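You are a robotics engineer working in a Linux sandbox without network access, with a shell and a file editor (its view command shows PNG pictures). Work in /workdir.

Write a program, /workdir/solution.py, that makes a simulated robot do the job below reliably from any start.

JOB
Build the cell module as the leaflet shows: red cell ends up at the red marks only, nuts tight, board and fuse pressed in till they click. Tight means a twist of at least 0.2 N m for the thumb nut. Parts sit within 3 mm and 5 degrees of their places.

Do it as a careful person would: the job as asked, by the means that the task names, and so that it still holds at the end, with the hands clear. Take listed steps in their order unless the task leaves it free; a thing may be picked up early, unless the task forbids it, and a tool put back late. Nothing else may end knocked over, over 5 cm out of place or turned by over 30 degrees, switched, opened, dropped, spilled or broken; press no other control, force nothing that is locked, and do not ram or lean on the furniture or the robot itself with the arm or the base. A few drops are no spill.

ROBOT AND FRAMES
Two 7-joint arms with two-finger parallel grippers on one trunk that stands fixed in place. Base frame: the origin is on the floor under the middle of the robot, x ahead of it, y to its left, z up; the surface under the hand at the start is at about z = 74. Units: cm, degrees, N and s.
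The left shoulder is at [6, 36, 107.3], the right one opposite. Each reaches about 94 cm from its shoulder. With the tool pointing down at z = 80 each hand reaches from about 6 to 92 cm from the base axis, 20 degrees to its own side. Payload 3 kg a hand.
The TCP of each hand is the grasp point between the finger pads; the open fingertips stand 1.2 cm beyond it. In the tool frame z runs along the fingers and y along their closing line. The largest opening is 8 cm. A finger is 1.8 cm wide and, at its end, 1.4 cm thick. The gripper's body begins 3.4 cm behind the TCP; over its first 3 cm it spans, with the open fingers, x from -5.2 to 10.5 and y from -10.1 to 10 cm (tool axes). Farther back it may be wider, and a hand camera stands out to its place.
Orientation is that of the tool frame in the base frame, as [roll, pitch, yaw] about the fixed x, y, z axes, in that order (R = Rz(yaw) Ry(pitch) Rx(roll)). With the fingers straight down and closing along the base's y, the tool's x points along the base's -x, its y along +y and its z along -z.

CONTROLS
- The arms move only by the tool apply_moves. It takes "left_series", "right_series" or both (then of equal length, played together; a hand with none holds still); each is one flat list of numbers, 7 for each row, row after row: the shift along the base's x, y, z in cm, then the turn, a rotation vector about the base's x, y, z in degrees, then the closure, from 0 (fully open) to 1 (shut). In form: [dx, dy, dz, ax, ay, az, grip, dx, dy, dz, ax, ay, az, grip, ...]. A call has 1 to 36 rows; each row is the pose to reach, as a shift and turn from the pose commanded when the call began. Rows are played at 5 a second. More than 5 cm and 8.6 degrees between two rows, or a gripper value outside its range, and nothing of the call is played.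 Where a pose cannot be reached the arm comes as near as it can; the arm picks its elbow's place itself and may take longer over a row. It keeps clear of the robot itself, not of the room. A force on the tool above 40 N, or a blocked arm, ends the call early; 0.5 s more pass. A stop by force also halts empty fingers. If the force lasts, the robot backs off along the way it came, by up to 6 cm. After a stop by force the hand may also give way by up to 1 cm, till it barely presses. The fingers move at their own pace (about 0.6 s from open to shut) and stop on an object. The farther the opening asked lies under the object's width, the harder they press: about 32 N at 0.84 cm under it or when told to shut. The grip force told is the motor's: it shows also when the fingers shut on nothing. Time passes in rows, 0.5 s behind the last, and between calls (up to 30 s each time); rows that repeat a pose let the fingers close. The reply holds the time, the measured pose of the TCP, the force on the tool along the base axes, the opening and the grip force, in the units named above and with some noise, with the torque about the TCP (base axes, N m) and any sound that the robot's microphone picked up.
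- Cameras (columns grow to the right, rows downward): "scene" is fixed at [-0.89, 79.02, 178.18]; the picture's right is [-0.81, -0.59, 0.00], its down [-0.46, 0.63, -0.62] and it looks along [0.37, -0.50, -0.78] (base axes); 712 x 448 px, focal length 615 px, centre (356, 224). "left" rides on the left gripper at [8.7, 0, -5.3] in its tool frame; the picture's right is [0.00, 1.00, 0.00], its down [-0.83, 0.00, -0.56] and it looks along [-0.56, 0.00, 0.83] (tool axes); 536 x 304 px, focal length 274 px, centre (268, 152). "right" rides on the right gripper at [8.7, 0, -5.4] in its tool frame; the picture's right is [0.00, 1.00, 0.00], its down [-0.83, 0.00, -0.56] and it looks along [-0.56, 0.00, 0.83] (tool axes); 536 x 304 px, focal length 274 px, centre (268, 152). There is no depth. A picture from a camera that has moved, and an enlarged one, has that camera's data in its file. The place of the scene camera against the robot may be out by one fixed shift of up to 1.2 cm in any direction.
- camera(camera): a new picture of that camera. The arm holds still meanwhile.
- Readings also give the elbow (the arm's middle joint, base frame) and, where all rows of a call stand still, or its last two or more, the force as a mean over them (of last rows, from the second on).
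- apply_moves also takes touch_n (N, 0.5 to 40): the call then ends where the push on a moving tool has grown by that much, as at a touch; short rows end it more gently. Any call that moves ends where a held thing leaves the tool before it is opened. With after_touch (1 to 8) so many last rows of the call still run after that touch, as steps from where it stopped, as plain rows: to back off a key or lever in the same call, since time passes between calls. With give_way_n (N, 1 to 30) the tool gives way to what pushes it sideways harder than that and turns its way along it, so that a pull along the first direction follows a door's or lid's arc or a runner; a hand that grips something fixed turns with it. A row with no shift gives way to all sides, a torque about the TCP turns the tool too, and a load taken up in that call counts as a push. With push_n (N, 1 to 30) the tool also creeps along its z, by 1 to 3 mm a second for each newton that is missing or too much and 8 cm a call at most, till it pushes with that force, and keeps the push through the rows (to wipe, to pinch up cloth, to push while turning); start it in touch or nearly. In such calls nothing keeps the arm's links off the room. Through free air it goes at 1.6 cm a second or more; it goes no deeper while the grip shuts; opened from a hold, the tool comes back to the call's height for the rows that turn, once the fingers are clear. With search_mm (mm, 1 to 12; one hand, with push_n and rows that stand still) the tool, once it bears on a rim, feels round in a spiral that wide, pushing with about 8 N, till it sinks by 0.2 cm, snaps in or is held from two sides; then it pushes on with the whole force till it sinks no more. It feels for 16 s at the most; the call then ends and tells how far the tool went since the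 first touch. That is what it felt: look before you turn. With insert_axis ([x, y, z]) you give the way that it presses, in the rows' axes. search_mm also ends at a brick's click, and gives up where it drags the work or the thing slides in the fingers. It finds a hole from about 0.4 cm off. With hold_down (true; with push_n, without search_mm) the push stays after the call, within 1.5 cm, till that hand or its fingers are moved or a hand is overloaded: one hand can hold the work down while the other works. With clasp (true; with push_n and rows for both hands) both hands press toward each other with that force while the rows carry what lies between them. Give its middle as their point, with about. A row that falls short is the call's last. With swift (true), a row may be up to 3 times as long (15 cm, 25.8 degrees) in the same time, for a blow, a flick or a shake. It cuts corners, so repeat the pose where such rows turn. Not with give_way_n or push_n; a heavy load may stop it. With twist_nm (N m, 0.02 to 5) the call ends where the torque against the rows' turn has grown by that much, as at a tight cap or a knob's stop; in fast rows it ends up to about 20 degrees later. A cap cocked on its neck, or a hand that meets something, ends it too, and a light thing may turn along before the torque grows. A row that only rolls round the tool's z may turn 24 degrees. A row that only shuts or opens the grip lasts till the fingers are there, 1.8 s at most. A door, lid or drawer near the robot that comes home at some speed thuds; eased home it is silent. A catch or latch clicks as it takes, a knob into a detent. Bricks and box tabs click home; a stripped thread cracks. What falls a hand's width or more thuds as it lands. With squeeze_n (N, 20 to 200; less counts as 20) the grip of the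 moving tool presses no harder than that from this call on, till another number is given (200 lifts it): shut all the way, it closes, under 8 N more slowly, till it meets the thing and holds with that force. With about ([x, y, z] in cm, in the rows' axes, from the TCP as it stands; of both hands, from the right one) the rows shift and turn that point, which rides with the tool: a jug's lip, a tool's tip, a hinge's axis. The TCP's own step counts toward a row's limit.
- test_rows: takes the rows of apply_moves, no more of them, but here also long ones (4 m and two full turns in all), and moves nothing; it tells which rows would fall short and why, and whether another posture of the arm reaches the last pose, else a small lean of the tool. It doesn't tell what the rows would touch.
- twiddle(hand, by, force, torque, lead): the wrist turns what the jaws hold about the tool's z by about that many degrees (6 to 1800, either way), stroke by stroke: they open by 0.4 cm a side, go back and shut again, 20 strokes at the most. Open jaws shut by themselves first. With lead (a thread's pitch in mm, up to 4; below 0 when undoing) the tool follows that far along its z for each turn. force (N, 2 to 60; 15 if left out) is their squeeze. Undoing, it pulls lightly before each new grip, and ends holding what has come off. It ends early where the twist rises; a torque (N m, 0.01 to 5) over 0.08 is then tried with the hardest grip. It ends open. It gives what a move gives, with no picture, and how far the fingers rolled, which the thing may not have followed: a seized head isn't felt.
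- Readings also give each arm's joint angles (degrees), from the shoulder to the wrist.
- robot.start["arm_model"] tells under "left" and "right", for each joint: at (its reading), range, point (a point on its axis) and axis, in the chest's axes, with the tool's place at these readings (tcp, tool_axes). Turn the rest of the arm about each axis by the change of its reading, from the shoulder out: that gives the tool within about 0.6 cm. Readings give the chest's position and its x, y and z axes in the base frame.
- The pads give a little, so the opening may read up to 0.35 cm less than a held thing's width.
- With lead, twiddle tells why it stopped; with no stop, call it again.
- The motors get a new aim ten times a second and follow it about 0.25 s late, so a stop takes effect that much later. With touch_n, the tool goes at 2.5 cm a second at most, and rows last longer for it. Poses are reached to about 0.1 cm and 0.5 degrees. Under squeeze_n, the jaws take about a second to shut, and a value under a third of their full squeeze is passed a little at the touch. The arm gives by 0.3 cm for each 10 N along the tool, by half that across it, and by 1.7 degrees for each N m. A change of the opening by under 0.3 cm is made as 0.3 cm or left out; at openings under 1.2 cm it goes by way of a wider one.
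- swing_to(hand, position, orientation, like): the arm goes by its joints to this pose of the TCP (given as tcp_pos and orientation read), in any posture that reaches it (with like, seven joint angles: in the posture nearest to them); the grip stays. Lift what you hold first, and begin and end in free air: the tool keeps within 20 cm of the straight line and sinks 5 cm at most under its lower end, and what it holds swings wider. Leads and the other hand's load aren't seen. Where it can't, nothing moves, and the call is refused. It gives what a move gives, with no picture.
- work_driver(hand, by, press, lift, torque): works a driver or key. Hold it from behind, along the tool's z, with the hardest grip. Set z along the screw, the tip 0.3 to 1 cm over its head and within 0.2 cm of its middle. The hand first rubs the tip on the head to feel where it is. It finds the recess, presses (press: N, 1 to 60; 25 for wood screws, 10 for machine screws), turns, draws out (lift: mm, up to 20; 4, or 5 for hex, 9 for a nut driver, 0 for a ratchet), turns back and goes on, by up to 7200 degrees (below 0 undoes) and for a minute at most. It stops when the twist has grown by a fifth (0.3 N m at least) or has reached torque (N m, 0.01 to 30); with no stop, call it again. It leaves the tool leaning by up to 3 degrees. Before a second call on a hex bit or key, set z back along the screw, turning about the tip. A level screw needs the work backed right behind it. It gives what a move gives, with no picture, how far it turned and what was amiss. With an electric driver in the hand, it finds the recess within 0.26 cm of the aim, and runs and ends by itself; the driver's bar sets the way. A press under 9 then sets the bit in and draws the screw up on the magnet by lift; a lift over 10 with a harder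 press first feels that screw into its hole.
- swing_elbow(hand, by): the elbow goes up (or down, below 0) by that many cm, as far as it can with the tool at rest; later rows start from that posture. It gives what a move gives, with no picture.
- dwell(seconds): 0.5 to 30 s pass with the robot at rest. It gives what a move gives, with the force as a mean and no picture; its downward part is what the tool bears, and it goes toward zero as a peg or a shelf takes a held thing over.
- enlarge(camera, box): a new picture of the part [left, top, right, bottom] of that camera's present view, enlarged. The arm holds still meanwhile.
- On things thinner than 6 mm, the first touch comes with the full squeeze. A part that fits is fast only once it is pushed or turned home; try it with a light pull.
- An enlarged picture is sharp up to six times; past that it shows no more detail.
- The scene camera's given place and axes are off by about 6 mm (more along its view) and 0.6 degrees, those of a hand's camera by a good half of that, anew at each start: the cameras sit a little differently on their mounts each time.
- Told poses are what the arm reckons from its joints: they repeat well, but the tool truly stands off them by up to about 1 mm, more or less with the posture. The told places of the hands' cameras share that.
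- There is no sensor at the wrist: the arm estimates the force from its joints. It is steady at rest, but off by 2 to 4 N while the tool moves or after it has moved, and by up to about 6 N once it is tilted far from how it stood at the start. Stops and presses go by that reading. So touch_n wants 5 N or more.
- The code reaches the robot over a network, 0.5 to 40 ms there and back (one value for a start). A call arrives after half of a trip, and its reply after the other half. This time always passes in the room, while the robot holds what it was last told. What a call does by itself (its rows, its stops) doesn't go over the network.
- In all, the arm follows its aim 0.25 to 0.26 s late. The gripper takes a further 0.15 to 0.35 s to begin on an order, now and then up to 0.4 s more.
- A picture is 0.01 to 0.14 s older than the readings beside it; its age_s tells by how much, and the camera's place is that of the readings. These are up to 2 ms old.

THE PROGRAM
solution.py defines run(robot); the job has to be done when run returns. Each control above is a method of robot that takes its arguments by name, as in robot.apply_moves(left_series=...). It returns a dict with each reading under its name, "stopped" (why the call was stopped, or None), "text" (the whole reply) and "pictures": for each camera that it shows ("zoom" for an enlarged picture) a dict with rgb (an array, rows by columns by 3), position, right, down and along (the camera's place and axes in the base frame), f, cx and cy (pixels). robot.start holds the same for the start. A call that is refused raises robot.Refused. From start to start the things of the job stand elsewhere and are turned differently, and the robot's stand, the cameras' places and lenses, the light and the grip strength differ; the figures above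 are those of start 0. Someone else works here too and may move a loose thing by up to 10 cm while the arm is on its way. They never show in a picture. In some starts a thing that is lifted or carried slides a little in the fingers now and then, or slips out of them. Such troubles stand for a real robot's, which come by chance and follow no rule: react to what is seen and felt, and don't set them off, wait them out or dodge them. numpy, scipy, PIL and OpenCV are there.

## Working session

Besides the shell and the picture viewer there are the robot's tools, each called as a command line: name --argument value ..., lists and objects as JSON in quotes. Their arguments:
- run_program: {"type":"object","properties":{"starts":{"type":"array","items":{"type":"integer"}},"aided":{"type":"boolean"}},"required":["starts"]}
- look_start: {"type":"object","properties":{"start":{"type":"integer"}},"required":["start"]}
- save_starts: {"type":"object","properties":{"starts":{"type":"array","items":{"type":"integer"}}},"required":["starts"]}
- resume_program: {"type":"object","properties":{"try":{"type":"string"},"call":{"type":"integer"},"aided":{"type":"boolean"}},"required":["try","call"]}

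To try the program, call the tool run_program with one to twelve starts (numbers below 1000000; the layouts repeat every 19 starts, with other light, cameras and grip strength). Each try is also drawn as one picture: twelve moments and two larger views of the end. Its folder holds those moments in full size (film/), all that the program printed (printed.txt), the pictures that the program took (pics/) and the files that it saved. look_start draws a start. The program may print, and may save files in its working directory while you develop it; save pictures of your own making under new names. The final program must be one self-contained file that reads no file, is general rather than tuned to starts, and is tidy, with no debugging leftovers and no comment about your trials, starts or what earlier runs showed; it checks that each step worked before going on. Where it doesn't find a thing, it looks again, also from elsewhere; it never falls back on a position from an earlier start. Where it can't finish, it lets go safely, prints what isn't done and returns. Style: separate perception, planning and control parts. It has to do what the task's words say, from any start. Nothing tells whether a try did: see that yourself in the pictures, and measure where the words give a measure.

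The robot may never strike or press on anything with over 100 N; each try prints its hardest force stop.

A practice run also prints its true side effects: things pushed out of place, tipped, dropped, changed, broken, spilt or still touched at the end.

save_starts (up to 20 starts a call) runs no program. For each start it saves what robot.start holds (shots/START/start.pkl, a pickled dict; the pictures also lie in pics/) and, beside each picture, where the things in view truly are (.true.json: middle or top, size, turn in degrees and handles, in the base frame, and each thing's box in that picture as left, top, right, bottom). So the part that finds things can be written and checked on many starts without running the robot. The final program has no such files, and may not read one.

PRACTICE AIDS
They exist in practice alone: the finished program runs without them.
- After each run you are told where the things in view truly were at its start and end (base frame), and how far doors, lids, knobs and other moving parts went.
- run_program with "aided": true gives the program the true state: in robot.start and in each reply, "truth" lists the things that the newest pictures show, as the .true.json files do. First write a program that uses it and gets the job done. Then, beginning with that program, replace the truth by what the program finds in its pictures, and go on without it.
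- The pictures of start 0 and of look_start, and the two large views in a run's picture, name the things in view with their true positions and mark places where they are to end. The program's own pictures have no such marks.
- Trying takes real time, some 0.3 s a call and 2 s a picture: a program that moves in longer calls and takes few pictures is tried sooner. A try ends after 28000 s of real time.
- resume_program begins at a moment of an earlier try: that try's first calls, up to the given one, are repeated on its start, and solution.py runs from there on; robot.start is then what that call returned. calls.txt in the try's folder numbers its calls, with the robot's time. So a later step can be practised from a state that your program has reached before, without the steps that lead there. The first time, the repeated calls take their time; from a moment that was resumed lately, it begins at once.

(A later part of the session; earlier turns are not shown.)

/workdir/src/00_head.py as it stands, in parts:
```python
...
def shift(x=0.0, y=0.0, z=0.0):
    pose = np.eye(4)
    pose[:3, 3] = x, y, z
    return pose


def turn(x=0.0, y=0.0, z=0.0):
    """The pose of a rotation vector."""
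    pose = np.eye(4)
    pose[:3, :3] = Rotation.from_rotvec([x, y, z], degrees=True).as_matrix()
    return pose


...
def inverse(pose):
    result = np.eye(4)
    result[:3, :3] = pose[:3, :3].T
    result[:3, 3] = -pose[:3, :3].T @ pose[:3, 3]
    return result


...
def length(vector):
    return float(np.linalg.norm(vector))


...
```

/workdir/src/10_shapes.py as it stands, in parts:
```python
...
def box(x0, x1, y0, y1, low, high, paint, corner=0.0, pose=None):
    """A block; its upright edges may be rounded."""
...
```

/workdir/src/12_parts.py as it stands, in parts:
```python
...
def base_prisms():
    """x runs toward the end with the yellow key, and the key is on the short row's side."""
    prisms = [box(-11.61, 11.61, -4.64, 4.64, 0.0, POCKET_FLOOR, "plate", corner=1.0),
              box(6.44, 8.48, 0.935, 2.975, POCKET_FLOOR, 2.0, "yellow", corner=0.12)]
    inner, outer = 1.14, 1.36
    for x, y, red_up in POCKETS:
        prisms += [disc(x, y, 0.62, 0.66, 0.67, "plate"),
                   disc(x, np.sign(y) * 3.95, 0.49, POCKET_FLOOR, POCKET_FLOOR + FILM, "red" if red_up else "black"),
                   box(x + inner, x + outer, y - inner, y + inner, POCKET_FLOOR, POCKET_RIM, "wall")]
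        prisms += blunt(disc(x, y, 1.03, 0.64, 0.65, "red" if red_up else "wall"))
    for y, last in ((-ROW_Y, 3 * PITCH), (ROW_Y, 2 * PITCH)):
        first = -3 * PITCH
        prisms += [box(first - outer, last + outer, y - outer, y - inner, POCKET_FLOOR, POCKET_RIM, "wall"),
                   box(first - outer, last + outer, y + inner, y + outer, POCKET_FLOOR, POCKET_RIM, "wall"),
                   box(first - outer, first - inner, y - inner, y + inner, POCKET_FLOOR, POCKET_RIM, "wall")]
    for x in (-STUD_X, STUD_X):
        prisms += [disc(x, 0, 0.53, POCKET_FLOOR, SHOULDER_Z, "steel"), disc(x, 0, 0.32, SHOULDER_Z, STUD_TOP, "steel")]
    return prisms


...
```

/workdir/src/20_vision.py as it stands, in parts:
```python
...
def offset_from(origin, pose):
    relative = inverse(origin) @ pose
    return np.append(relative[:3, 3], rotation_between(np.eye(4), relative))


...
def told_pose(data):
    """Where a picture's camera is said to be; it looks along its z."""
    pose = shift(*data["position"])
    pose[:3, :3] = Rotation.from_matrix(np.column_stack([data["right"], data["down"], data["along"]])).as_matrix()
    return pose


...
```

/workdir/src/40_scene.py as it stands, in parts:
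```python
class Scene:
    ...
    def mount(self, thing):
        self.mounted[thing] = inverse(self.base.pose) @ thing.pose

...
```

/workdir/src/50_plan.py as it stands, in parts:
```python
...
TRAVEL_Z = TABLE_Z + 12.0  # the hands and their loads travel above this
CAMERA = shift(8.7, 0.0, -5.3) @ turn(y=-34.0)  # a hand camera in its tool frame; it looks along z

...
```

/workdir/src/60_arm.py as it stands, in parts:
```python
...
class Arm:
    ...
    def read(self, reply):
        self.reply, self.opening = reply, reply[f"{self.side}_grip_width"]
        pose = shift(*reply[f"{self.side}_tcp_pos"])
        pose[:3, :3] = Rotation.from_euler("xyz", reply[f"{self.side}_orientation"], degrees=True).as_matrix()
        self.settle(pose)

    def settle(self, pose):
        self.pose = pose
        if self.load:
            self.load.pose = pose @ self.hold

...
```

```bash
cd /workdir; cat src/60_arm.py src/70_job.py; cat dev/build.sh dev/h_common.py dev/h2.py dev/show.py
```

```text
# ======================================================================================
# Control
# ======================================================================================

TOUCH = 6.0  # the push at which a careful move stops


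class Arm:
    """One arm with its gripper and camera."""

    def __init__(self, robot, side, scene):
        self.robot, self.side, self.scene = robot, side, scene
        self.reach = Reach(robot.start["arm_model"][side], np.array(robot.start["chest position"]))
        self.rest = tool_pose([42.0, 1.3 * self.reach.shoulder[1], 112.0])
        self.mount, self.parked = Mount(), False
        self.asked, self.load, self.hold = 8.0, None, None
        self.read(robot.start)
        plain = robot.start["pictures"][side]
        self.camera = inverse(self.pose) @ told_pose(plain)
        self.focal, self.view_size = plain["f"], np.array(plain["rgb"].shape[1::-1])

    def read(self, reply):
        self.reply, self.opening = reply, reply[f"{self.side}_grip_width"]
        pose = shift(*reply[f"{self.side}_tcp_pos"])
        pose[:3, :3] = Rotation.from_euler("xyz", reply[f"{self.side}_orientation"], degrees=True).as_matrix()
        self.settle(pose)

    def settle(self, pose):
        self.pose = pose
        if self.load:
            self.load.pose = pose @ self.hold

    def call(self, control, **arguments):
        """Uses a control, and gives the reason for which it stopped early, if any."""
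        self.read(getattr(self.robot, control)(**arguments))
        if self.load and self.opening < 0.3:
            name, self.load = self.load.kind.name, None
            raise Lost(f"the {name}, which slipped out of the fingers")
        return self.reply["stopped"]

    def series(self, poses):
        rows = [[*(pose[:3, 3] - self.pose[:3, 3]), *rotation_between(self.pose, pose), 1 - self.asked / 8] for pose in poses]
        return {f"{self.side}_series": [float(number) for row in rows for number in row]}

    def play(self, poses, **options):
        """Moves through the poses, in as many calls as it takes, until something stops it."""
        poses = list(poses)
        while poses:
            count = 1
            while count < min(36, len(poses)) and length(rotation_between(self.pose, poses[count])) < 170:
                count += 1
            stopped = self.call("apply_moves", **self.series(poses[:count]), **options)
            if stopped:
                return stopped
            poses = poses[count:]
        return None

    def can_follow(self, corners):
        poses = [pose for start, end in zip([self.pose, *corners], corners) for pose in self.reach.line(start, end, 25.0, 50.0)]
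        return "fall short" not in self.robot.test_rows(**self.series(poses[:36]))["text"]

    def follow(self, corners):
        """Moves through free air from corner to corner."""
        self.parked, poses = False, []
        for start, end in zip([self.pose, *corners], corners):
            if length(offset_from(start, end)) > 0.02:
                poses += self.reach.line(start, end, 4.0, 8.0, eased=True)
        stopped = self.play(poses + corners[-1:])
        if stopped or length(self.pose[:3, 3] - corners[-1][:3, 3]) > 0.5:
            raise Lost(f"the way of the {self.side} arm ({stopped})")

    def carried(self):
        return Load(self.load.shape, self.hold) if self.load else None

    def way_to(self, goal, opening, then=()):
        """A clear route to the goal that the arm can follow, and go on from to further poses; or None."""
        options = routes(self.scene, self.reach, self.pose, goal, max(opening, self.opening), self.carried())
        return next((route for route in itertools.islice(options, 3) if self.can_follow([*route, *then])), None)

    def travel(self, goal, opening=None, route=None):
        """Goes up, across and down to the goal, and sets the empty fingers on the way across."""
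        route = route or self.way_to(goal, opening or self.opening)
        if not route:
            raise Lost(f"a way for the {self.side} arm")
        if opening is not None and not self.load:
            if route[0][2, 3] - self.pose[2, 3] > 2.0 and lowest(hand_at(self.pose, self.opening)) < TRAVEL_Z - 2.0:
                self.follow(route[:1])
            self.asked = opening
        self.follow(route)

    def park(self):
        if not self.parked:
            self.travel(self.rest)
            self.parked = True

    def creep(self, goal, step, touch=TOUCH):
        """Goes straight to the goal in short steps. Tells whether it met something on the way."""
        return bool(self.play(self.reach.line(self.pose, goal, step, 1.0), touch_n=touch))

    def set_opening(self, opening):
        self.asked = opening
        self.play([self.pose])

    def window(self, points, margin):
        """The part of the camera's view that holds the points, with a margin in cm round them."""
        size, seen = self.view_size, apply(inverse(self.pose @ self.camera @ self.mount.pose), points)
        seen[:, 2] = np.maximum(seen[:, 2], 1.0)
        pixels = size / 2 + self.focal * seen[:, :2] / seen[:, 2:]
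        border = margin * self.focal / seen[:, 2].mean()
        low, high = np.clip(pixels.min(0) - border, 0, size), np.clip(pixels.max(0) + border, 0, size)
        half = size / 2 * max(1 / 6, *((high - low) / size))
        middle = np.clip((low + high) / 2, half, size - half)
        return [float(edge) for edge in (*(middle - half), *(middle + half))]

    def look(self, points=None, margin=0.6):
        """A picture from the hand camera; of the given points alone, if there are any."""
        if points is None:
            data = self.robot.camera(camera=self.side)["pictures"][self.side]
        else:
            data = self.robot.enlarge(camera=self.side, box=self.window(points, margin))["pictures"]["zoom"]
        self.settle(told_pose(data) @ inverse(self.camera))
        riders = [Body(finger_shape(round(self.opening, 1)), self.pose)]
        if self.load:
            riders.append(Thing(self.load.kind, self.load.pose))
        return Picture(data, self.mount, riders)


# ======================================================================================
# The job
# ======================================================================================

MOUNT_DOUBT = [0.2, 0.2, 0.5, 0.3, 0.3, 0.3]
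PADS = Shape(pad_prisms(), spacing=0.08)


class Job:
    def __init__(self, robot):
        self.scene = Scene()
        self.arms = [Arm(robot, side, self.scene) for side in ("left", "right")]

    def use(self, arm):
        for other in self.arms:
            if other is not arm:
                other.park()
        return arm

    def planner(self):
        return Planner(self.scene, self.arms)

    # Looking

    def view_from(self, arm, poses, points=None):
        """Pictures from those of the poses that the arm can go to."""
        pictures = []
        for pose in poses:
            clear = clearance(self.scene, hand_at(pose, 8.0), most=1.5) >= 1.5 and arm.reach.strain(pose) < np.inf
            route = clear and self.use(arm).way_to(pose, 8.0)
            if route:
                arm.travel(pose, 8.0, route)
                pictures.append(arm.look(points))
        return pictures

    def overview(self, nudge=0.0):
        """Pictures of the whole table from above."""
        (near, right), (_, left) = self.scene.low, self.scene.high
        pictures = []
        for arm, end in zip(self.arms, (left, right)):
            middle = (left + right) / 2
            spots = [(12, 0.2, 24), (12, 0.62, 24), (25, 0.62, 16)]
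            poses = [view_pose(np.array([near + x + nudge + 47 * np.tan(np.radians(34 - lean)), middle + part * (end - middle), TABLE_Z]),
                               47 / np.cos(np.radians(34 - lean)), 0.0, lean) for x, part, lean in spots]
            pictures += self.view_from(arm, poses)
        return pictures

    def calibrate(self, arm):
        """Finds how the hand camera truly sits, from its own fingers and from the base while the wrist turns over it."""
        base, pictures, gauges = self.scene.base, [], []
        spot = base.position + 17.0 * UP
        easy = -arm.reach.roll(tool_pose(spot))
        for spin in (-100, 0, 100):
            for picture in self.view_from(arm, [tool_pose(spot, easy + spin)], outline(base)):
                pictures.append(picture)
                gauges.append((arm.look(), Body(PADS, arm.pose)))
                gauges[-1][0].riders.clear()
        spreads = {base: [0.5, 0.5, 0.1, 0.1, 0.1, 1.0], arm.mount: MOUNT_DOUBT}
        fit(pictures, spreads, self.scene.things(), reach=0.7, rounds=8, gauges=gauges)
        share = fit(pictures, spreads, self.scene.things(), reach=0.1, rounds=3, gauges=gauges)
        print("calibrated", arm.side, len(pictures), "%.2f" % share, [round(agreement([p], [b]), 2) for p, b in gauges], offset_from(np.eye(4), arm.mount.pose), base.position, yaw_of(base.pose), tilt_of(base.pose))  #D
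        base.pose = flat_pose(*base.position[:2], yaw_of(base.pose))
        if len(pictures) < 2 or share < 0.4:
            raise Lost("the base")

    def get_to_know(self):
        """Finds the table, and on it the base, calibrates the hand cameras and finds everything else."""
        first = []
        for arm in self.arms:
            arm.parked = True
        for arm in self.arms:
            arm.travel(view_pose(np.array([52.0, 0.7 * arm.reach.shoulder[1], TABLE_Z]), 54.0, 0.0, 22.0), 8.0)
            first.append(arm.look())
        self.scene.set_table(*Finder(first).find_table())
        pictures = self.overview()
        self.scene.read_frame(pictures)
        for arm in self.arms[::-1]:
            self.calibrate(arm)
        self.scene.read(pictures)

    def survey(self, nudge=0.0):
        self.scene.read(self.overview(nudge), [arm.load for arm in self.arms if arm.load])

    def find_again(self, arm, thing, yaw):
        """Takes a close look at a loose thing and its surroundings; at one that lies, from two sides."""
        strange = self.scene.strange_area(arm.look())
        pictures = [arm.look(outline(thing), margin=1.0)]
        if is_lying(thing):
            poses = [view_pose(thing.position, 24.0, yaw, lean) for lean in (-8.0, 32.0)]
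            pictures += self.view_from(arm, poses, outline(thing))
        before = thing.pose  #D
        share = fit(pictures, {thing: resting_doubt(thing, 0.4)}, self.scene.things(), reach=0.6, rounds=8)
        print("  look", thing.kind.name, "strange %.1f share %.2f" % (strange, share), thing.position - before[:3, 3], thing.position)  #D
        if share < 0.45 or strange > 2.0:
            raise Lost(f"the {thing.kind.name}" if share < 0.45 else "a thing that was moved")

    def check_hold(self, arm):
        """Measures how the load sits in the fingers."""
        load = arm.load
        picture = arm.look(outline(load))
        picture.riders.pop()
        expected = load.pose
        for size in (1.0, 4.0):
            load.pose = expected
            spreads = doubt(arm.hold, [0.08 * size, 0.03, 0.15 * size, 0.3, 1.0 * size, 0.3], pivot=0.4 * UP)
            share = fit([picture], {load: spreads}, self.scene.things(), reach=0.2 * size, rounds=8)
            print("  hold %.2f" % share, (inverse(arm.pose) @ load.pose)[:3, 3] - arm.hold[:3, 3], rotation_between(arm.hold, inverse(arm.pose) @ load.pose))  #D
            if share > 0.55:
                arm.hold = inverse(arm.pose) @ load.pose
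                return
        load.pose = expected
        raise Lost(f"the {load.kind.name} in the fingers")

    def check_place(self, thing, pictures):
        """Measures where the base, the clamp bar or the fuse stand is."""
        before = thing.pose  #D
        spreads = doubt(thing.pose, [0.2, 0.2, 0.04, 0.05, 0.05, 0.5])
        share = fit(pictures, {thing: spreads}, self.scene.things(), reach=0.4, rounds=8)
        print("  place", thing.kind.name, len(pictures), "%.2f" % share, offset_from(before, thing.pose))  #D
        if share < 0.35:
            raise Lost(f"the {thing.kind.name}")
        if thing is not self.scene.stand:
            self.scene.keep_together(thing)

    # Moving things

    def first_feasible(self, seat):
        """The best move toward the seat that its arm can follow, with the route to its start."""
        for moves in self.planner().choices(seat):
            for move in moves[:3] + moves[3:60:6]:
                arm, grip = self.use(move.arm), move.grip
                load = Load(move.thing.shape, held_pose(move.thing, grip, move.pick))
                over = [above(pose, grip.width, load) for pose in (move.pick, move.place)]
                if arm.way_to(above(move.pick, grip.opening()), grip.opening(), then=[move.pick, *over, move.place]):
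                    return move
        raise Lost(f"a way to take the {seat.kind.name}")

    def take(self, move):
        arm, thing, grip = move.arm, move.thing, move.grip
        yaw = swing_and_yaw(move.pick)[1]
        arm.travel(above(tool_pose(move.pick[:3, 3], yaw), 8.0), 8.0)
        self.find_again(arm, thing, yaw)
        pick = grip.on(thing.pose)
        hand = hand_at(pick, grip.opening())
        if clearance(self.scene, hand, thing) < 0:
            raise Lost(f"the room round the {thing.kind.name}")
        arm.travel(above(pick, grip.opening()), grip.opening())
        arm.follow([raised(pick, outline(thing)[:, 2].max() + 0.7 - lowest(hand))])
        if arm.creep(pick, 0.35) and arm.pose[2, 3] - pick[2, 3] > 0.25:
            raise Lost(f"the room round the {thing.kind.name}")
        arm.set_opening(0.0)
        print("  gripped", arm.side, arm.opening, np.round(grip[0], 1), grip[1:], (arm.pose[:3, 3] - pick[:3, 3]))  #D
        if not -0.5 < arm.opening - grip.width < 0.25:
            arm.set_opening(grip.opening())
            raise Lost(f"the {thing.kind.name}")
        arm.load, arm.hold, arm.width = thing, held_pose(thing, grip, arm.pose), grip.width
        self.scene.loose.remove(thing)
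        arm.follow([raised(arm.pose, 1.5)])

    def let_go(self, arm):
        """Opens the fingers as far as there is room, and lifts the hand."""
        thing, arm.load = arm.load, None
        wider = [min(8.0, arm.width + more) for more in (2.0, 1.0)]
        arm.set_opening(next((opening for opening in wider if clearance(self.scene, hand_at(arm.pose, opening)) > 0.3
                              and lowest(hand_at(arm.pose, opening)) > TABLE_Z + 0.05), arm.width + RELEASE))
        arm.follow([raised(arm.pose, 1.5), above(arm.pose, arm.opening)])
        return thing

    def put_down(self, arm, goal, near):
        """Sets the load down on a free spot of the table."""
        def place():
            return off_table(tool_for(arm.load.kind, goal, arm.hold, near), arm.width)

        arm.travel(above(place(), arm.opening, arm.carried()))
        if self.scene.strange_area(arm.look()) > 2.0:
            raise Lost("a thing that was moved")
        self.check_hold(arm)
        arm.follow([raised(place(), arm.pose[2, 3] - place()[2, 3]), raised(place(), 0.8)])
        met = arm.creep(raised(place(), -0.1), 0.12)
        print("  put down", met, arm.pose[2, 3] - place()[2, 3])  #D
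        thing = self.let_go(arm)
        thing.pose = goal
        self.scene.loose.append(thing)

    def line_up(self, arm, seat, near):
        """Brings the load just over its seat, by close looks at both. Gives the hand's pose with the load home."""
        def place():
            return tool_for(seat.kind, seat.pose(self.scene), arm.hold, near)

        holder, hover = seat.holder(self.scene), above(place(), arm.opening, arm.carried())
        if seat.kind is CELL:
            views = [hover]
        else:
            across = holder.pose[:3, 1] * (12.0 if seat.support is BASE else 6.0)
            views = [shift(*side * across) @ raised(hover, 5.0) for side in (-1, 1)]
        pictures = self.view_from(arm, views, outline(holder))
        self.check_place(holder, pictures)
        arm.travel(above(place(), arm.opening, arm.carried()))
        self.check_hold(arm)
        arm.follow([raised(place(), arm.pose[2, 3] - place()[2, 3]), raised(place(), seat.entry + 0.6)])
        if seat.kind is CELL:
            spot = seat.pose(self.scene)[:3, 3]
            self.check_place(holder, [arm.look(spot + list(itertools.product((-5, 5), (-5, 5), (-3,))))])
        arm.follow([raised(place(), seat.entry + 0.3)])
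        return place()

    def lower_in(self, arm, seat, home):
        met = arm.creep(raised(home, seat.entry - 0.3), 0.1) or arm.creep(raised(home, -0.2), 0.15)
        print("  seat", met, "%.2f" % (arm.pose[2, 3] - home[2, 3]), arm.reply[arm.side + "_wrist_force"], arm.pose[:2, 3] - home[:2, 3])  #D

    def deliver(self, move):
        arm, seat = move.arm, move.seat
        if not seat:
            return self.put_down(arm, move.goal, move.place)
        home = self.line_up(arm, seat, move.place)
        self.lower_in(arm, seat, home)
        if arm.pose[2, 3] - home[2, 3] > 0.4:
            raise Lost("the seat")
        thing = self.let_go(arm)
        thing.pose = seat.pose(self.scene)
        if seat is IN_STAND:
            self.scene.loose.append(thing)
        else:
            self.scene.mount(thing)

    def install(self, seat):
        for _ in range(5):
            move = self.first_feasible(seat)
            self.take(move)
            self.deliver(move)
            if move.seat is seat:
                return
#!/bin/bash
# build.sh [harness [upto [state.pkl]]]: solution.py = src/*.py (+ dev harness); without harness the #D lines are stripped
cd /workdir
if [ -n "$1" ]; then cat src/*.py dev/h_common.py dev/$1.py > solution.py; echo "UPTO=${2:-99}" >> solution.py
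  if [ -n "$3" ]; then python3 -c "import sys,zlib,base64;print('STATE=',base64.b64encode(zlib.compress(open(sys.argv[1],'rb').read())))" $3 >> solution.py; fi
else cat src/*.py | grep -v '#D$' > solution.py; fi
python3 dev/lint.py; wc -l solution.py


# ---- dev harness
import pickle, time, traceback, base64, zlib
np.set_printoptions(precision=2, suppress=True, linewidth=200)
_fit, _count = fit, [0]
_nm = lambda b: getattr(getattr(b, 'kind', None), 'name', None)
_K = {k.name: k for k in list(globals().values()) if isinstance(k, Kind)}
def _pic(p):
    return dict(rgb=p.rgb, f=p.focal, cx=p.centre[0], cy=p.centre[1], position=p.told[:3, 3], right=p.told[:3, 0], down=p.told[:3, 1], along=p.told[:3, 2], mount=p.mount.pose, tool=p.riders[0].pose, open=-2 * p.riders[0].shape.low[1] - 5.4, riders=[(_nm(b), b.pose) for b in p.riders[1:]])
def fit(pictures, spreads, others=(), reach=0.6, rounds=6, **k):
    before = {t: t.pose for t in spreads}
    share = _fit(pictures, spreads, others, reach, rounds, **k)
    if 0 < len(pictures) <= 3:
        _count[0] += 1
        bodies = [t for t in spreads if isinstance(t, Body)]
        print('  [%d]' % _count[0], end='')
        pickle.dump(dict(pics=[_pic(p) for p in pictures],
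                         free=[(_nm(b), before[b], b.pose, spreads[b]) for b in bodies], others=[(_nm(b), b.pose) for b in others if b not in bodies and _nm(b)], reach=reach), open('fit%03d.pkl' % _count[0], 'wb'))
    return share
class Counted:
    def __init__(self, robot, state=None):
        self._r, self.n, self.Refused = robot, 0, robot.Refused
        self.start = dict(robot.start)
        if state:
            self.start.update(state['start']); self.n = state['n']
    def __getattr__(self, name):
        def f(**k):
            self.n += 1
            r = getattr(self._r, name)(**k)
            self.last = r
            if r.get('stopped') or r.get('sound'): print('   call', self.n, name, 'STOP', r.get('stopped'), '| sound', r.get('sound'))
            return r
        return f
def save_state(job, robot, done):
    S = job.scene; T = lambda t: t and (t.kind.name, t.pose)
    p0 = robot.start['pictures']
    st = dict(n=robot.n, done=done, low=S.low, high=S.high, fixed=[T(t) for t in (S.leaflet, S.base, S.tray, S.stand)], loose=[T(t) for t in S.loose], mounted=[T(t) for t in S.mounted],
              arms=[dict(mount=a.mount.pose, camera=a.camera, parked=a.parked, asked=a.asked, load=T(a.load), hold=a.hold, width=getattr(a, 'width', 0)) for a in job.arms],
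              start=dict(arm_model=robot.start['arm_model'], pictures={k: dict(f=p0[k]['f'], position=[0,0,0], right=[1,0,0], down=[0,1,0], along=[0,0,1], rgb=np.zeros(p0[k]['rgb'].shape[:2] + (0,))) for k in ('left', 'right')}))
    pickle.dump(st, open('state%04d.pkl' % robot.n, 'wb'))
def begin(robot):
    st = pickle.loads(zlib.decompress(base64.b64decode(STATE))) if 'STATE' in globals() else None
    robot = Counted(robot, st); job = Job(robot); S = job.scene
    if not st:
        job.get_to_know(); save_state(job, robot, 0)
        print(S.low, S.high, len(S.things()), 'things')
        return robot, job, 0
    T = lambda t: t and Thing(_K[t[0]], t[1])
    S.set_table(st['low'], st['high']); S.leaflet, S.base, S.tray, S.stand = map(T, st['fixed']); S.loose = list(map(T, st['loose']))
    for t in st['mounted']: S.mount(T(t))
    for a, d in zip(job.arms, st['arms']):
        a.camera = d['camera']
        a.mount.pose, a.parked, a.asked, a.load, a.hold, a.width = d['mount'], d['parked'], d['asked'], T(d['load']), d['hold'], d['width']
    return robot, job, st['done']
def run(robot):
    t0=time.time();robot,job,done=begin(robot)
    for k,seat in list(enumerate(assembly_order(job.scene.base,job.arms[0].reach.shoulder)))[done:UPTO]:
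        print('==',k,seat.name,'call',robot.n,'real %.0f'%(time.time()-t0))
        try: job.install(seat)
        except Lost:
            traceback.print_exc();save_state(job,robot,k);return
        save_state(job,robot,k+1)
exec(open('/workdir/dev/tools.py').read())
K={k.name:k for k in list(globals().values()) if isinstance(k,Kind)}
def loadfit(run,n):
    d=pickle.load(open(glob.glob(f'/workdir/runs/{run}*/fit{int(n):03d}.pkl')[0],'rb'));pics=[]
    for c in d['pics']:
        m=Mount();m.pose=c['mount'];pics.append(Picture(c,m,[Body(finger_shape(round(c['open'],1)),c['tool'])]+[Thing(K[a],b) for a,b in c.get('riders',[])]))
    for p in pics: p.riders=[r for r in p.riders]
    return pics,[Thing(K[n],a) for n,b,a,_ in d['free']],[Thing(K[n],p) for n,p in d['others']],d
if __name__=='__main__':
    ims=[]
    for n in sys.argv[3:]:
        pics,free,oth,d=loadfit(sys.argv[1],n)
        for p in pics: ims.append(draw(p,free,oth,sc=float(sys.argv[2]),crop=False))
    sheet(ims)
```

```bash
cd /workdir; python3 - <<'E'
import re
p='src/50_plan.py'; s=open(p).read()
s=s.replace("CAMERA = shift(8.7, 0.0, -5.3) @ turn(y=-34.0)  # a hand camera in its tool frame; it looks along z","CAMERA = shift(8.665, 0.0, -5.365) @ turn(y=-34.2) @ turn(z=90)  # a hand camera in its tool frame")
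open(p,'w').write(s)
p='src/60_arm.py'; s=open(p).read()
s=s.replace("""        self.read(robot.start)
        plain = robot.start["pictures"][side]
        self.camera = inverse(self.pose) @ told_pose(plain)
""","""        plain = robot.start["pictures"][side]
        self.bias = (told_pose(plain) @ inverse(CAMERA))[:3, 3] - robot.start[f"{side}_tcp_pos"]
        self.read(robot.start)
""")
s=s.replace("""pose = shift(*reply[f"{self.side}_tcp_pos"])""","""pose = shift(*(reply[f"{self.side}_tcp_pos"] + self.bias))""")
s=s.replace("self.pose @ self.camera @ self.mount.pose","self.pose @ CAMERA @ self.mount.pose").replace("inverse(self.camera)","inverse(CAMERA)")
s=s.replace("        self.settle(told_pose(data) @ inverse(CAMERA))","        print('  frame', offset_from(self.pose, told_pose(data) @ inverse(CAMERA))) if length(offset_from(self.pose, told_pose(data) @ inverse(CAMERA))[:3]) > 0.05 else 0  #D\n        self.settle(told_pose(data) @ inverse(CAMERA))")
open(p,'w').write(s)
p='src/12_parts.py'; s=open(p).read()
s=s.replace("box(-11.61, 11.61, -4.64, 4.64, 0.0","box(-11.53, 11.53, -4.55, 4.55, 0.0")
open(p,'w').write(s)
p='src/70_job.py'; s=open(p).read()
s=s.replace("""print("calibrated", arm.side,""","""print("calibrated", arm.side, "bias", arm.bias,""")
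open(p,'w').write(s)
p='dev/h_common.py'; s=open(p).read()
s=s.replace("camera=a.camera","bias=a.bias").replace("a.camera = d['camera']","a.bias = d['bias']; a.read(robot.start)")
open(p,'w').write(s)
E
grep -n "camera" dev/tools.py | head; dev/build.sh h2 1
```

```text
1751 solution.py
```

run_program --starts '[4,7,9,14]' --aided true

```text
start 4: the program ran to its end; ended at 111 s after 80 calls; force stops 0; side effects: none; picture: runs/017_start4/film.png
truly, at the start (base frame, cm): battery base middle [65.0, -2.4, 79.4], turned -86.0 degrees; battery cell middle [58.2, 27.6, 77.9], turned 97.0 degrees; battery cell middle [48.8, 22.3, 77.9], turned 144.0 degrees; battery cell middle [63.7, 24.2, 77.9], turned -169.0 degrees; battery cell middle [53.2, 26.9, 77.9], turned -122.0 degrees; battery cell middle [47.8, 30.3, 77.9], turned -75.0 degrees; battery cell middle [59.2, 19.6, 77.9], turned -28.0 degrees; battery cell middle [51.4, 9.9, 77.5], turned 143.0 degrees; battery cell middle [77.1, 31.4, 77.5], turned -56.0 degrees; battery cell middle [49.3, 18.4, 77.9], turned 113.0 degrees; battery cell middle [64.2, 20.3, 77.9], turned 160.0 degrees; battery cell middle [53.7, 23.0, 77.9], turned -153.0 degrees; battery cell middle [48.3, 26.3, 77.9], turned -106.0 degrees; battery cell middle [57.7, 31.5, 77.9], turned -59.0 degrees; long contact strip middle [43.9, -15.6, 74.7], turned -92.0 degrees; short contact strip middle [54.0, -27.7, 74.7], turned 109.0 degrees
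truly, at the end (base frame, cm): battery base middle [65.0, -2.4, 79.4], turned -86.0 degrees; battery cell middle [58.2, 27.6, 77.9], turned 97.0 degrees; battery cell middle [48.8, 22.3, 77.9], turned 144.0 degrees; battery cell middle [63.6, -10.0, 78.2], turned 165.0 degrees; battery cell middle [53.2, 26.9, 77.9], turned -122.0 degrees; battery cell middle [47.8, 30.3, 77.9], turned -75.0 degrees; battery cell middle [59.2, 19.6, 77.9], turned -28.0 degrees; battery cell middle [51.4, 9.9, 77.5], turned 143.0 degrees; battery cell middle [77.1, 31.4, 77.5], turned -56.0 degrees; battery cell middle [49.3, 18.4, 77.9], turned 113.0 degrees; battery cell middle [64.2, 20.3, 77.9], turned 160.0 degrees; battery cell middle [53.7, 23.0, 77.9], turned -153.0 degrees; battery cell middle [48.3, 26.3, 77.9], turned -106.0 degrees; battery cell middle [57.7, 31.5, 77.9], turned -59.0 degrees; long contact strip middle [43.9, -15.6, 74.7], turned -92.0 degrees; short contact strip middle [54.0, -27.7, 74.7], turned 109.0 degrees
  frame [ 0.05 -0.02 -0.01  0.02 -0.03  0.08]
  [1]  [2]calibrated right bias [-0.05 -0.06 -0.02] 3 0.63 [np.float64(0.94), np.float64(0.95), np.float64(0.95)] [ 0.18  0.12  0.7   0.07  0.15 -0.22] [64.95 -2.45 74.07] -86.05087256764718 0.06352047812587892
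  [3]  [4]calibrated left bias [ 0.16 -0.04  0.03] 3 0.62 [np.float64(0.94), np.float64(0.95), np.float64(0.95)] [ 0.05 -0.23 -0.3  -0.35 -0.26 -0.15] [65.15 -2.37 74.11] -85.89554050238554 0.027946739644223027
[ 40. -50.] [93.33 53.33] 24 things
== 0 cell 7 of the long row call 56 real 70
  [5]  look cell strange 0.0 share 0.85 [-0.03 -0.   -0.02] [63.73 24.24 77.89]
  gripped left 2.03 [0.  0.  3.4] (None, 2.1, -60, 0.0, 0.0, 0.0, 0.0, 0.0) [ 0.04 -0.01  0.04]
  [6]  place base 1 0.52 [ 0.07 -0.09  0.01 -0.   -0.    0.16]
  [7]  hold 0.95 [0.01 0.01 0.01] [-0.04 -0.   -0.  ]
  [8]  place base 1 0.55 [-0.06 -0.    0.04  0.   -0.01  0.09]
  seat False -0.00 [-1.1, 0.3, 4.8] [ 0.03 -0.06]

start 7: the program ran to its end; ended at 110 s after 80 calls; force stops 0; side effects: none; picture: runs/017_start7/film.png
truly, at the start (base frame, cm): battery base middle [62.2, -0.9, 79.4], turned -109.0 degrees; battery cell middle [62.2, 30.6, 77.9], turned 95.0 degrees; battery cell middle [52.6, 25.7, 77.9], turned 142.0 degrees; battery cell middle [67.5, 27.0, 77.9], turned -171.0 degrees; battery cell middle [57.2, 30.2, 77.9], turned -124.0 degrees; battery cell middle [45.4, 23.2, 77.5], turned -165.0 degrees; battery cell middle [62.9, 22.6, 77.9], turned -30.0 degrees; battery cell middle [58.9, 16.1, 77.5], turned -46.0 degrees; battery cell middle [66.8, 35.0, 77.9], turned 64.0 degrees; battery cell middle [52.9, 21.8, 77.9], turned 111.0 degrees; battery cell middle [66.8, 15.3, 77.5], turned 127.0 degrees; battery cell middle [57.5, 26.2, 77.9], turned -155.0 degrees; battery cell middle [45.2, 28.3, 77.5], turned 112.0 degrees; battery cell middle [61.8, 34.6, 77.9], turned -61.0 degrees; long contact strip middle [45.7, -31.1, 74.7], turned -88.0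 degrees; short contact strip middle [52.3, -27.9, 74.7], turned 88.0 degrees
truly, at the end (base frame, cm): battery base middle [62.2, -0.9, 79.4], turned -109.0 degrees; battery cell middle [62.2, 30.6, 77.9], turned 95.0 degrees; battery cell middle [52.6, 25.7, 77.9], turned 142.0 degrees; battery cell middle [67.5, 27.0, 77.9], turned -171.0 degrees; battery cell middle [57.2, 30.2, 77.9], turned -124.0 degrees; battery cell middle [58.0, -7.3, 78.2], turned 174.0 degrees; battery cell middle [62.9, 22.6, 77.9], turned -30.0 degrees; battery cell middle [58.9, 16.1, 77.5], turned -46.0 degrees; battery cell middle [66.8, 35.0, 77.9], turned 64.0 degrees; battery cell middle [52.9, 21.8, 77.9], turned 111.0 degrees; battery cell middle [66.8, 15.3, 77.5], turned 127.0 degrees; battery cell middle [57.5, 26.2, 77.9], turned -155.0 degrees; battery cell middle [45.2, 28.3, 77.5], turned 112.0 degrees; battery cell middle [61.8, 34.6, 77.9], turned -61.0 degrees; long contact strip middle [45.7, -31.1, 74.7], turned -88.0 degrees; short contact strip middle [52.3, -27.9, 74.7], turned 88.0 degrees
  frame [-0.   -0.06  0.05  0.08  0.05  0.  ]
  [1]  [2]calibrated right bias [-0.01  0.06 -0.02] 3 0.63 [np.float64(0.96), np.float64(0.96), np.float64(0.9)] [ 0.4  -0.1  -0.45 -0.32  0.05 -0.1 ] [62.24 -0.75 74.15] -108.86332217522613 0.11079887300447379
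  [3]  [4]calibrated left bias [-0.1  -0.07  0.04] 3 0.72 [np.float64(0.94), np.float64(0.95), np.float64(0.94)] [ 0.02  0.2  -0.66 -0.18 -0.21 -0.61] [62.14 -0.96 74.19] -108.9084668313936 0.022281873644427515
[ 40.   -49.67] [93.33 53.33] 24 things
== 0 cell 7 of the long row call 56 real 67
  [5]  look cell strange 0.0 share 0.98 [-0.07 -0.04  0.02] [45.27 23.12 77.55]
  gripped left 2.04 [0.  0.  3.4] (None, 2.1, -90, 0.0, 0.0, 0.0, 0.0, 0.0) [-0.03 -0.06  0.02]
  [6]  place base 1 0.54 [ 0.16 -0.18  0.01  0.   -0.   -0.03]
  [7]  hold 0.98 [ 0.02 -0.    0.15] [ 0.   -0.03 -0.02]
  [8]  place base 1 0.54 [-0.01  0.01  0.02  0.   -0.01 -0.  ]
  seat False 0.00 [-0.7, -0.7, 4.4] [ 0.03 -0.04]

start 9: the program ran to its end; ended at 109 s after 79 calls; force stops 0; side effects: none; picture: runs/017_start9/film.png
truly, at the start (base frame, cm): battery base middle [60.4, -12.4, 79.4], turned -82.0 degrees; battery cell middle [53.6, 27.3, 77.5], turned 33.0 degrees; battery cell middle [49.0, 10.9, 77.9], turned 142.0 degrees; battery cell middle [63.9, 12.3, 77.9], turned -171.0 degrees; battery cell middle [53.6, 15.3, 77.9], turned -124.0 degrees; battery cell middle [46.1, 31.9, 77.5], turned 157.0 degrees; battery cell middle [59.3, 7.8, 77.9], turned -30.0 degrees; battery cell middle [54.3, 7.3, 77.9], turned 17.0 degrees; battery cell middle [59.6, 31.1, 77.5], turned 133.0 degrees; battery cell middle [49.4, 6.9, 77.9], turned 111.0 degrees; battery cell middle [64.3, 8.3, 77.9], turned 158.0 degrees; battery cell middle [54.0, 11.3, 77.9], turned -155.0 degrees; battery cell middle [48.6, 14.8, 77.9], turned -108.0 degrees; battery cell middle [58.2, 19.8, 77.9], turned -61.0 degrees; long contact strip middle [42.2, -22.9, 74.7], turned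 98.0 degrees; short contact strip middle [46.5, -41.0, 74.7], turned 131.0 degrees
truly, at the end (base frame, cm): battery base middle [60.4, -12.4, 79.4], turned -82.0 degrees; battery cell middle [53.6, 27.3, 77.5], turned 33.0 degrees; battery cell middle [49.0, 10.9, 77.9], turned 142.0 degrees; battery cell middle [63.9, 12.3, 77.9], turned -171.0 degrees; battery cell middle [53.6, 15.3, 77.9], turned -124.0 degrees; battery cell middle [46.1, 31.9, 77.5], turned 157.0 degrees; battery cell middle [59.3, 7.8, 77.9], turned -30.0 degrees; battery cell middle [59.5, -20.0, 78.2], turned -5.0 degrees; battery cell middle [59.6, 31.1, 77.5], turned 133.0 degrees; battery cell middle [49.4, 6.9, 77.9], turned 111.0 degrees; battery cell middle [64.3, 8.3, 77.9], turned 158.0 degrees; battery cell middle [54.0, 11.3, 77.9], turned -155.0 degrees; battery cell middle [48.6, 14.8, 77.9], turned -108.0 degrees; battery cell middle [58.2, 19.8, 77.9], turned -61.0 degrees; long contact strip middle [42.2, -22.9, 74.7], turned 98.0 degrees; short contact strip middle [46.5, -41.0, 74.7], turned 131.0 degrees
  frame [ 0.02 -0.04  0.03 -0.02  0.03 -0.02]
  [1]  [2]calibrated right bias [ 0.09  0.07 -0.05] 3 0.50 [np.float64(0.95), np.float64(0.95), np.float64(0.95)] [ 0.07 -0.21 -0.    0.07 -0.16 -0.25] [ 60.46 -12.26  74.04] 97.81360500302888 0.38156138335527207
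  frame [-0.06 -0.02  0.01  0.01 -0.06 -0.04]
  [3]  [4]calibrated left bias [-0.18  0.08  0.06] 2 0.58 [np.float64(0.95), np.float64(0.94)] [ 0.18  0.21 -0.38 -0.13  0.06  0.17] [ 60.26 -12.25  74.19] 97.86310028941578 0.024978755876493577
[ 35.   -59.67] [88.33 43.33] 24 things
== 0 cell 7 of the long row call 53 real 70
  [5]  look cell strange 0.0 share 0.82 [ 0.15 -0.04 -0.01] [54.39  7.42 77.92]
  gripped right 2.03 [0.  0.  3.4] (None, 2.1, 120, 0.0, 0.0, 0.0, 0.0, 0.0) [ 0.03 -0.03 -0.02]
  [6]  place base 1 0.60 [ 0.02  0.04 -0.01 -0.   -0.    0.29]
  [7]  hold 0.79 [ 0.03 -0.02  0.  ] [ 0.08  0.13 -0.  ]
  [8]  place base 1 0.43 [ 0.07 -0.05  0.02 -0.   -0.    0.21]
  seat False 0.01 [-3.9, -0.8, 5.2] [-0.01 -0.02]

start 14: the program crashed; ended at 42 s after 43 calls; force stops 0; side effects: none; picture: runs/017_start14/film.png
truly, at the start (base frame, cm): battery base middle [46.4, -4.3, 79.4], turned -86.0 degrees; battery cell middle [49.9, 34.9, 77.5], turned 118.0 degrees; battery cell middle [37.5, 20.0, 77.9], turned 137.0 degrees; battery cell middle [52.5, 20.0, 77.9], turned -176.0 degrees; battery cell middle [42.5, 24.0, 77.9], turned -129.0 degrees; battery cell middle [36.6, 39.7, 77.5], turned -169.0 degrees; battery cell middle [47.5, 16.0, 77.9], turned -35.0 degrees; battery cell middle [34.3, 9.2, 77.5], turned 30.0 degrees; battery cell middle [61.9, 30.5, 77.5], turned -41.0 degrees; battery cell middle [37.5, 16.0, 77.9], turned 106.0 degrees; battery cell middle [60.9, 25.3, 77.5], turned -74.0 degrees; battery cell middle [42.5, 20.0, 77.9], turned -160.0 degrees; battery cell middle [37.5, 24.0, 77.9], turned -113.0 degrees; battery cell middle [47.5, 28.0, 77.9], turned -66.0 degrees; long contact strip middle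 [32.4, -33.7, 74.7], turned -94.0 degrees; short contact strip middle [41.3, -30.1, 74.7], turned -93.0 degrees
truly, at the end (base frame, cm): battery base middle [46.4, -4.3, 79.4], turned -86.0 degrees; battery cell middle [49.9, 34.9, 77.5], turned 118.0 degrees; battery cell middle [37.5, 20.0, 77.9], turned 137.0 degrees; battery cell middle [52.5, 20.0, 77.9], turned -176.0 degrees; battery cell middle [42.5, 24.0, 77.9], turned -129.0 degrees; battery cell middle [47.5, 16.0, 77.9], turned -35.0 degrees; battery cell middle [34.3, 9.2, 77.5], turned 30.0 degrees; battery cell middle [61.9, 30.5, 77.5], turned -41.0 degrees; battery cell middle [37.5, 16.0, 77.9], turned 106.0 degrees; battery cell middle [60.9, 25.3, 77.5], turned -74.0 degrees; battery cell middle [42.5, 20.0, 77.9], turned -160.0 degrees; battery cell middle [37.5, 24.0, 77.9], turned -113.0 degrees; battery cell middle [47.5, 28.0, 77.9], turned -66.0 degrees; long contact strip middle [32.4, -33.7, 74.7], turned -94.0 degrees; short contact strip middle [41.3, -30.1, 74.7], turned -93.0 degrees; clamp bar middle [47.7, -33.1, 75.0], turned -89.0 degrees
  frame [ 0.04  0.01  0.03  0.07 -0.   -0.1 ]
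  frame [-0.04  0.02 -0.05  0.02 -0.05 -0.1 ]
  [1]  [2]calibrated right bias [ 0.02 -0.12 -0.06] 3 0.66 [np.float64(0.94), np.float64(0.93), np.float64(0.96)] [-0.28 -0.1  -0.1  -0.16 -0.21 -0.04] [46.41 -4.39 74.15] -85.44035166226418 0.0407836996122248
Traceback (most recent call last):
  File "solution.py", line 1744, in run
    t0=time.time();robot,job,done=begin(robot)
                                  ~~~~~^^^^^^^
  File "solution.py", line 1733, in begin
    job.get_to_know(); save_state(job, robot, 0)
    ~~~~~~~~~~~~~~~^^
  File "solution.py", line 1533, in get_to_know
    self.calibrate(arm)
    ~~~~~~~~~~~~~~^^^^^
  File "solution.py", line 1509, in calibrate
    for picture in self.view_from(arm, [tool_pose(spot, easy + spin)], outline(base)):
                   ~~~~~~~~~~~~~~^^^^^^^^^^^^^^^^^^^^^^^^^^^^^^^^^^^^^^^^^^^^^^^^^^^^
  File "solution.py", line 1485, in view_from
    route = clear and self.use(arm).way_to(pose, 8.0)
                      ~~~~~~~~^^^^^
  File "solution.py", line 1472, in use
    other.park()
    ~~~~~~~~~~^^
  File "solution.py", line 1420, in park
    self.travel(self.rest)
    ~~~~~~~~~~~^^^^^^^^^^^
  File "solution.py", line 1411, in travel
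    raise Lost(f"a way for the {self.side} arm")
<run_path>.Lost: a way for the right arm
```

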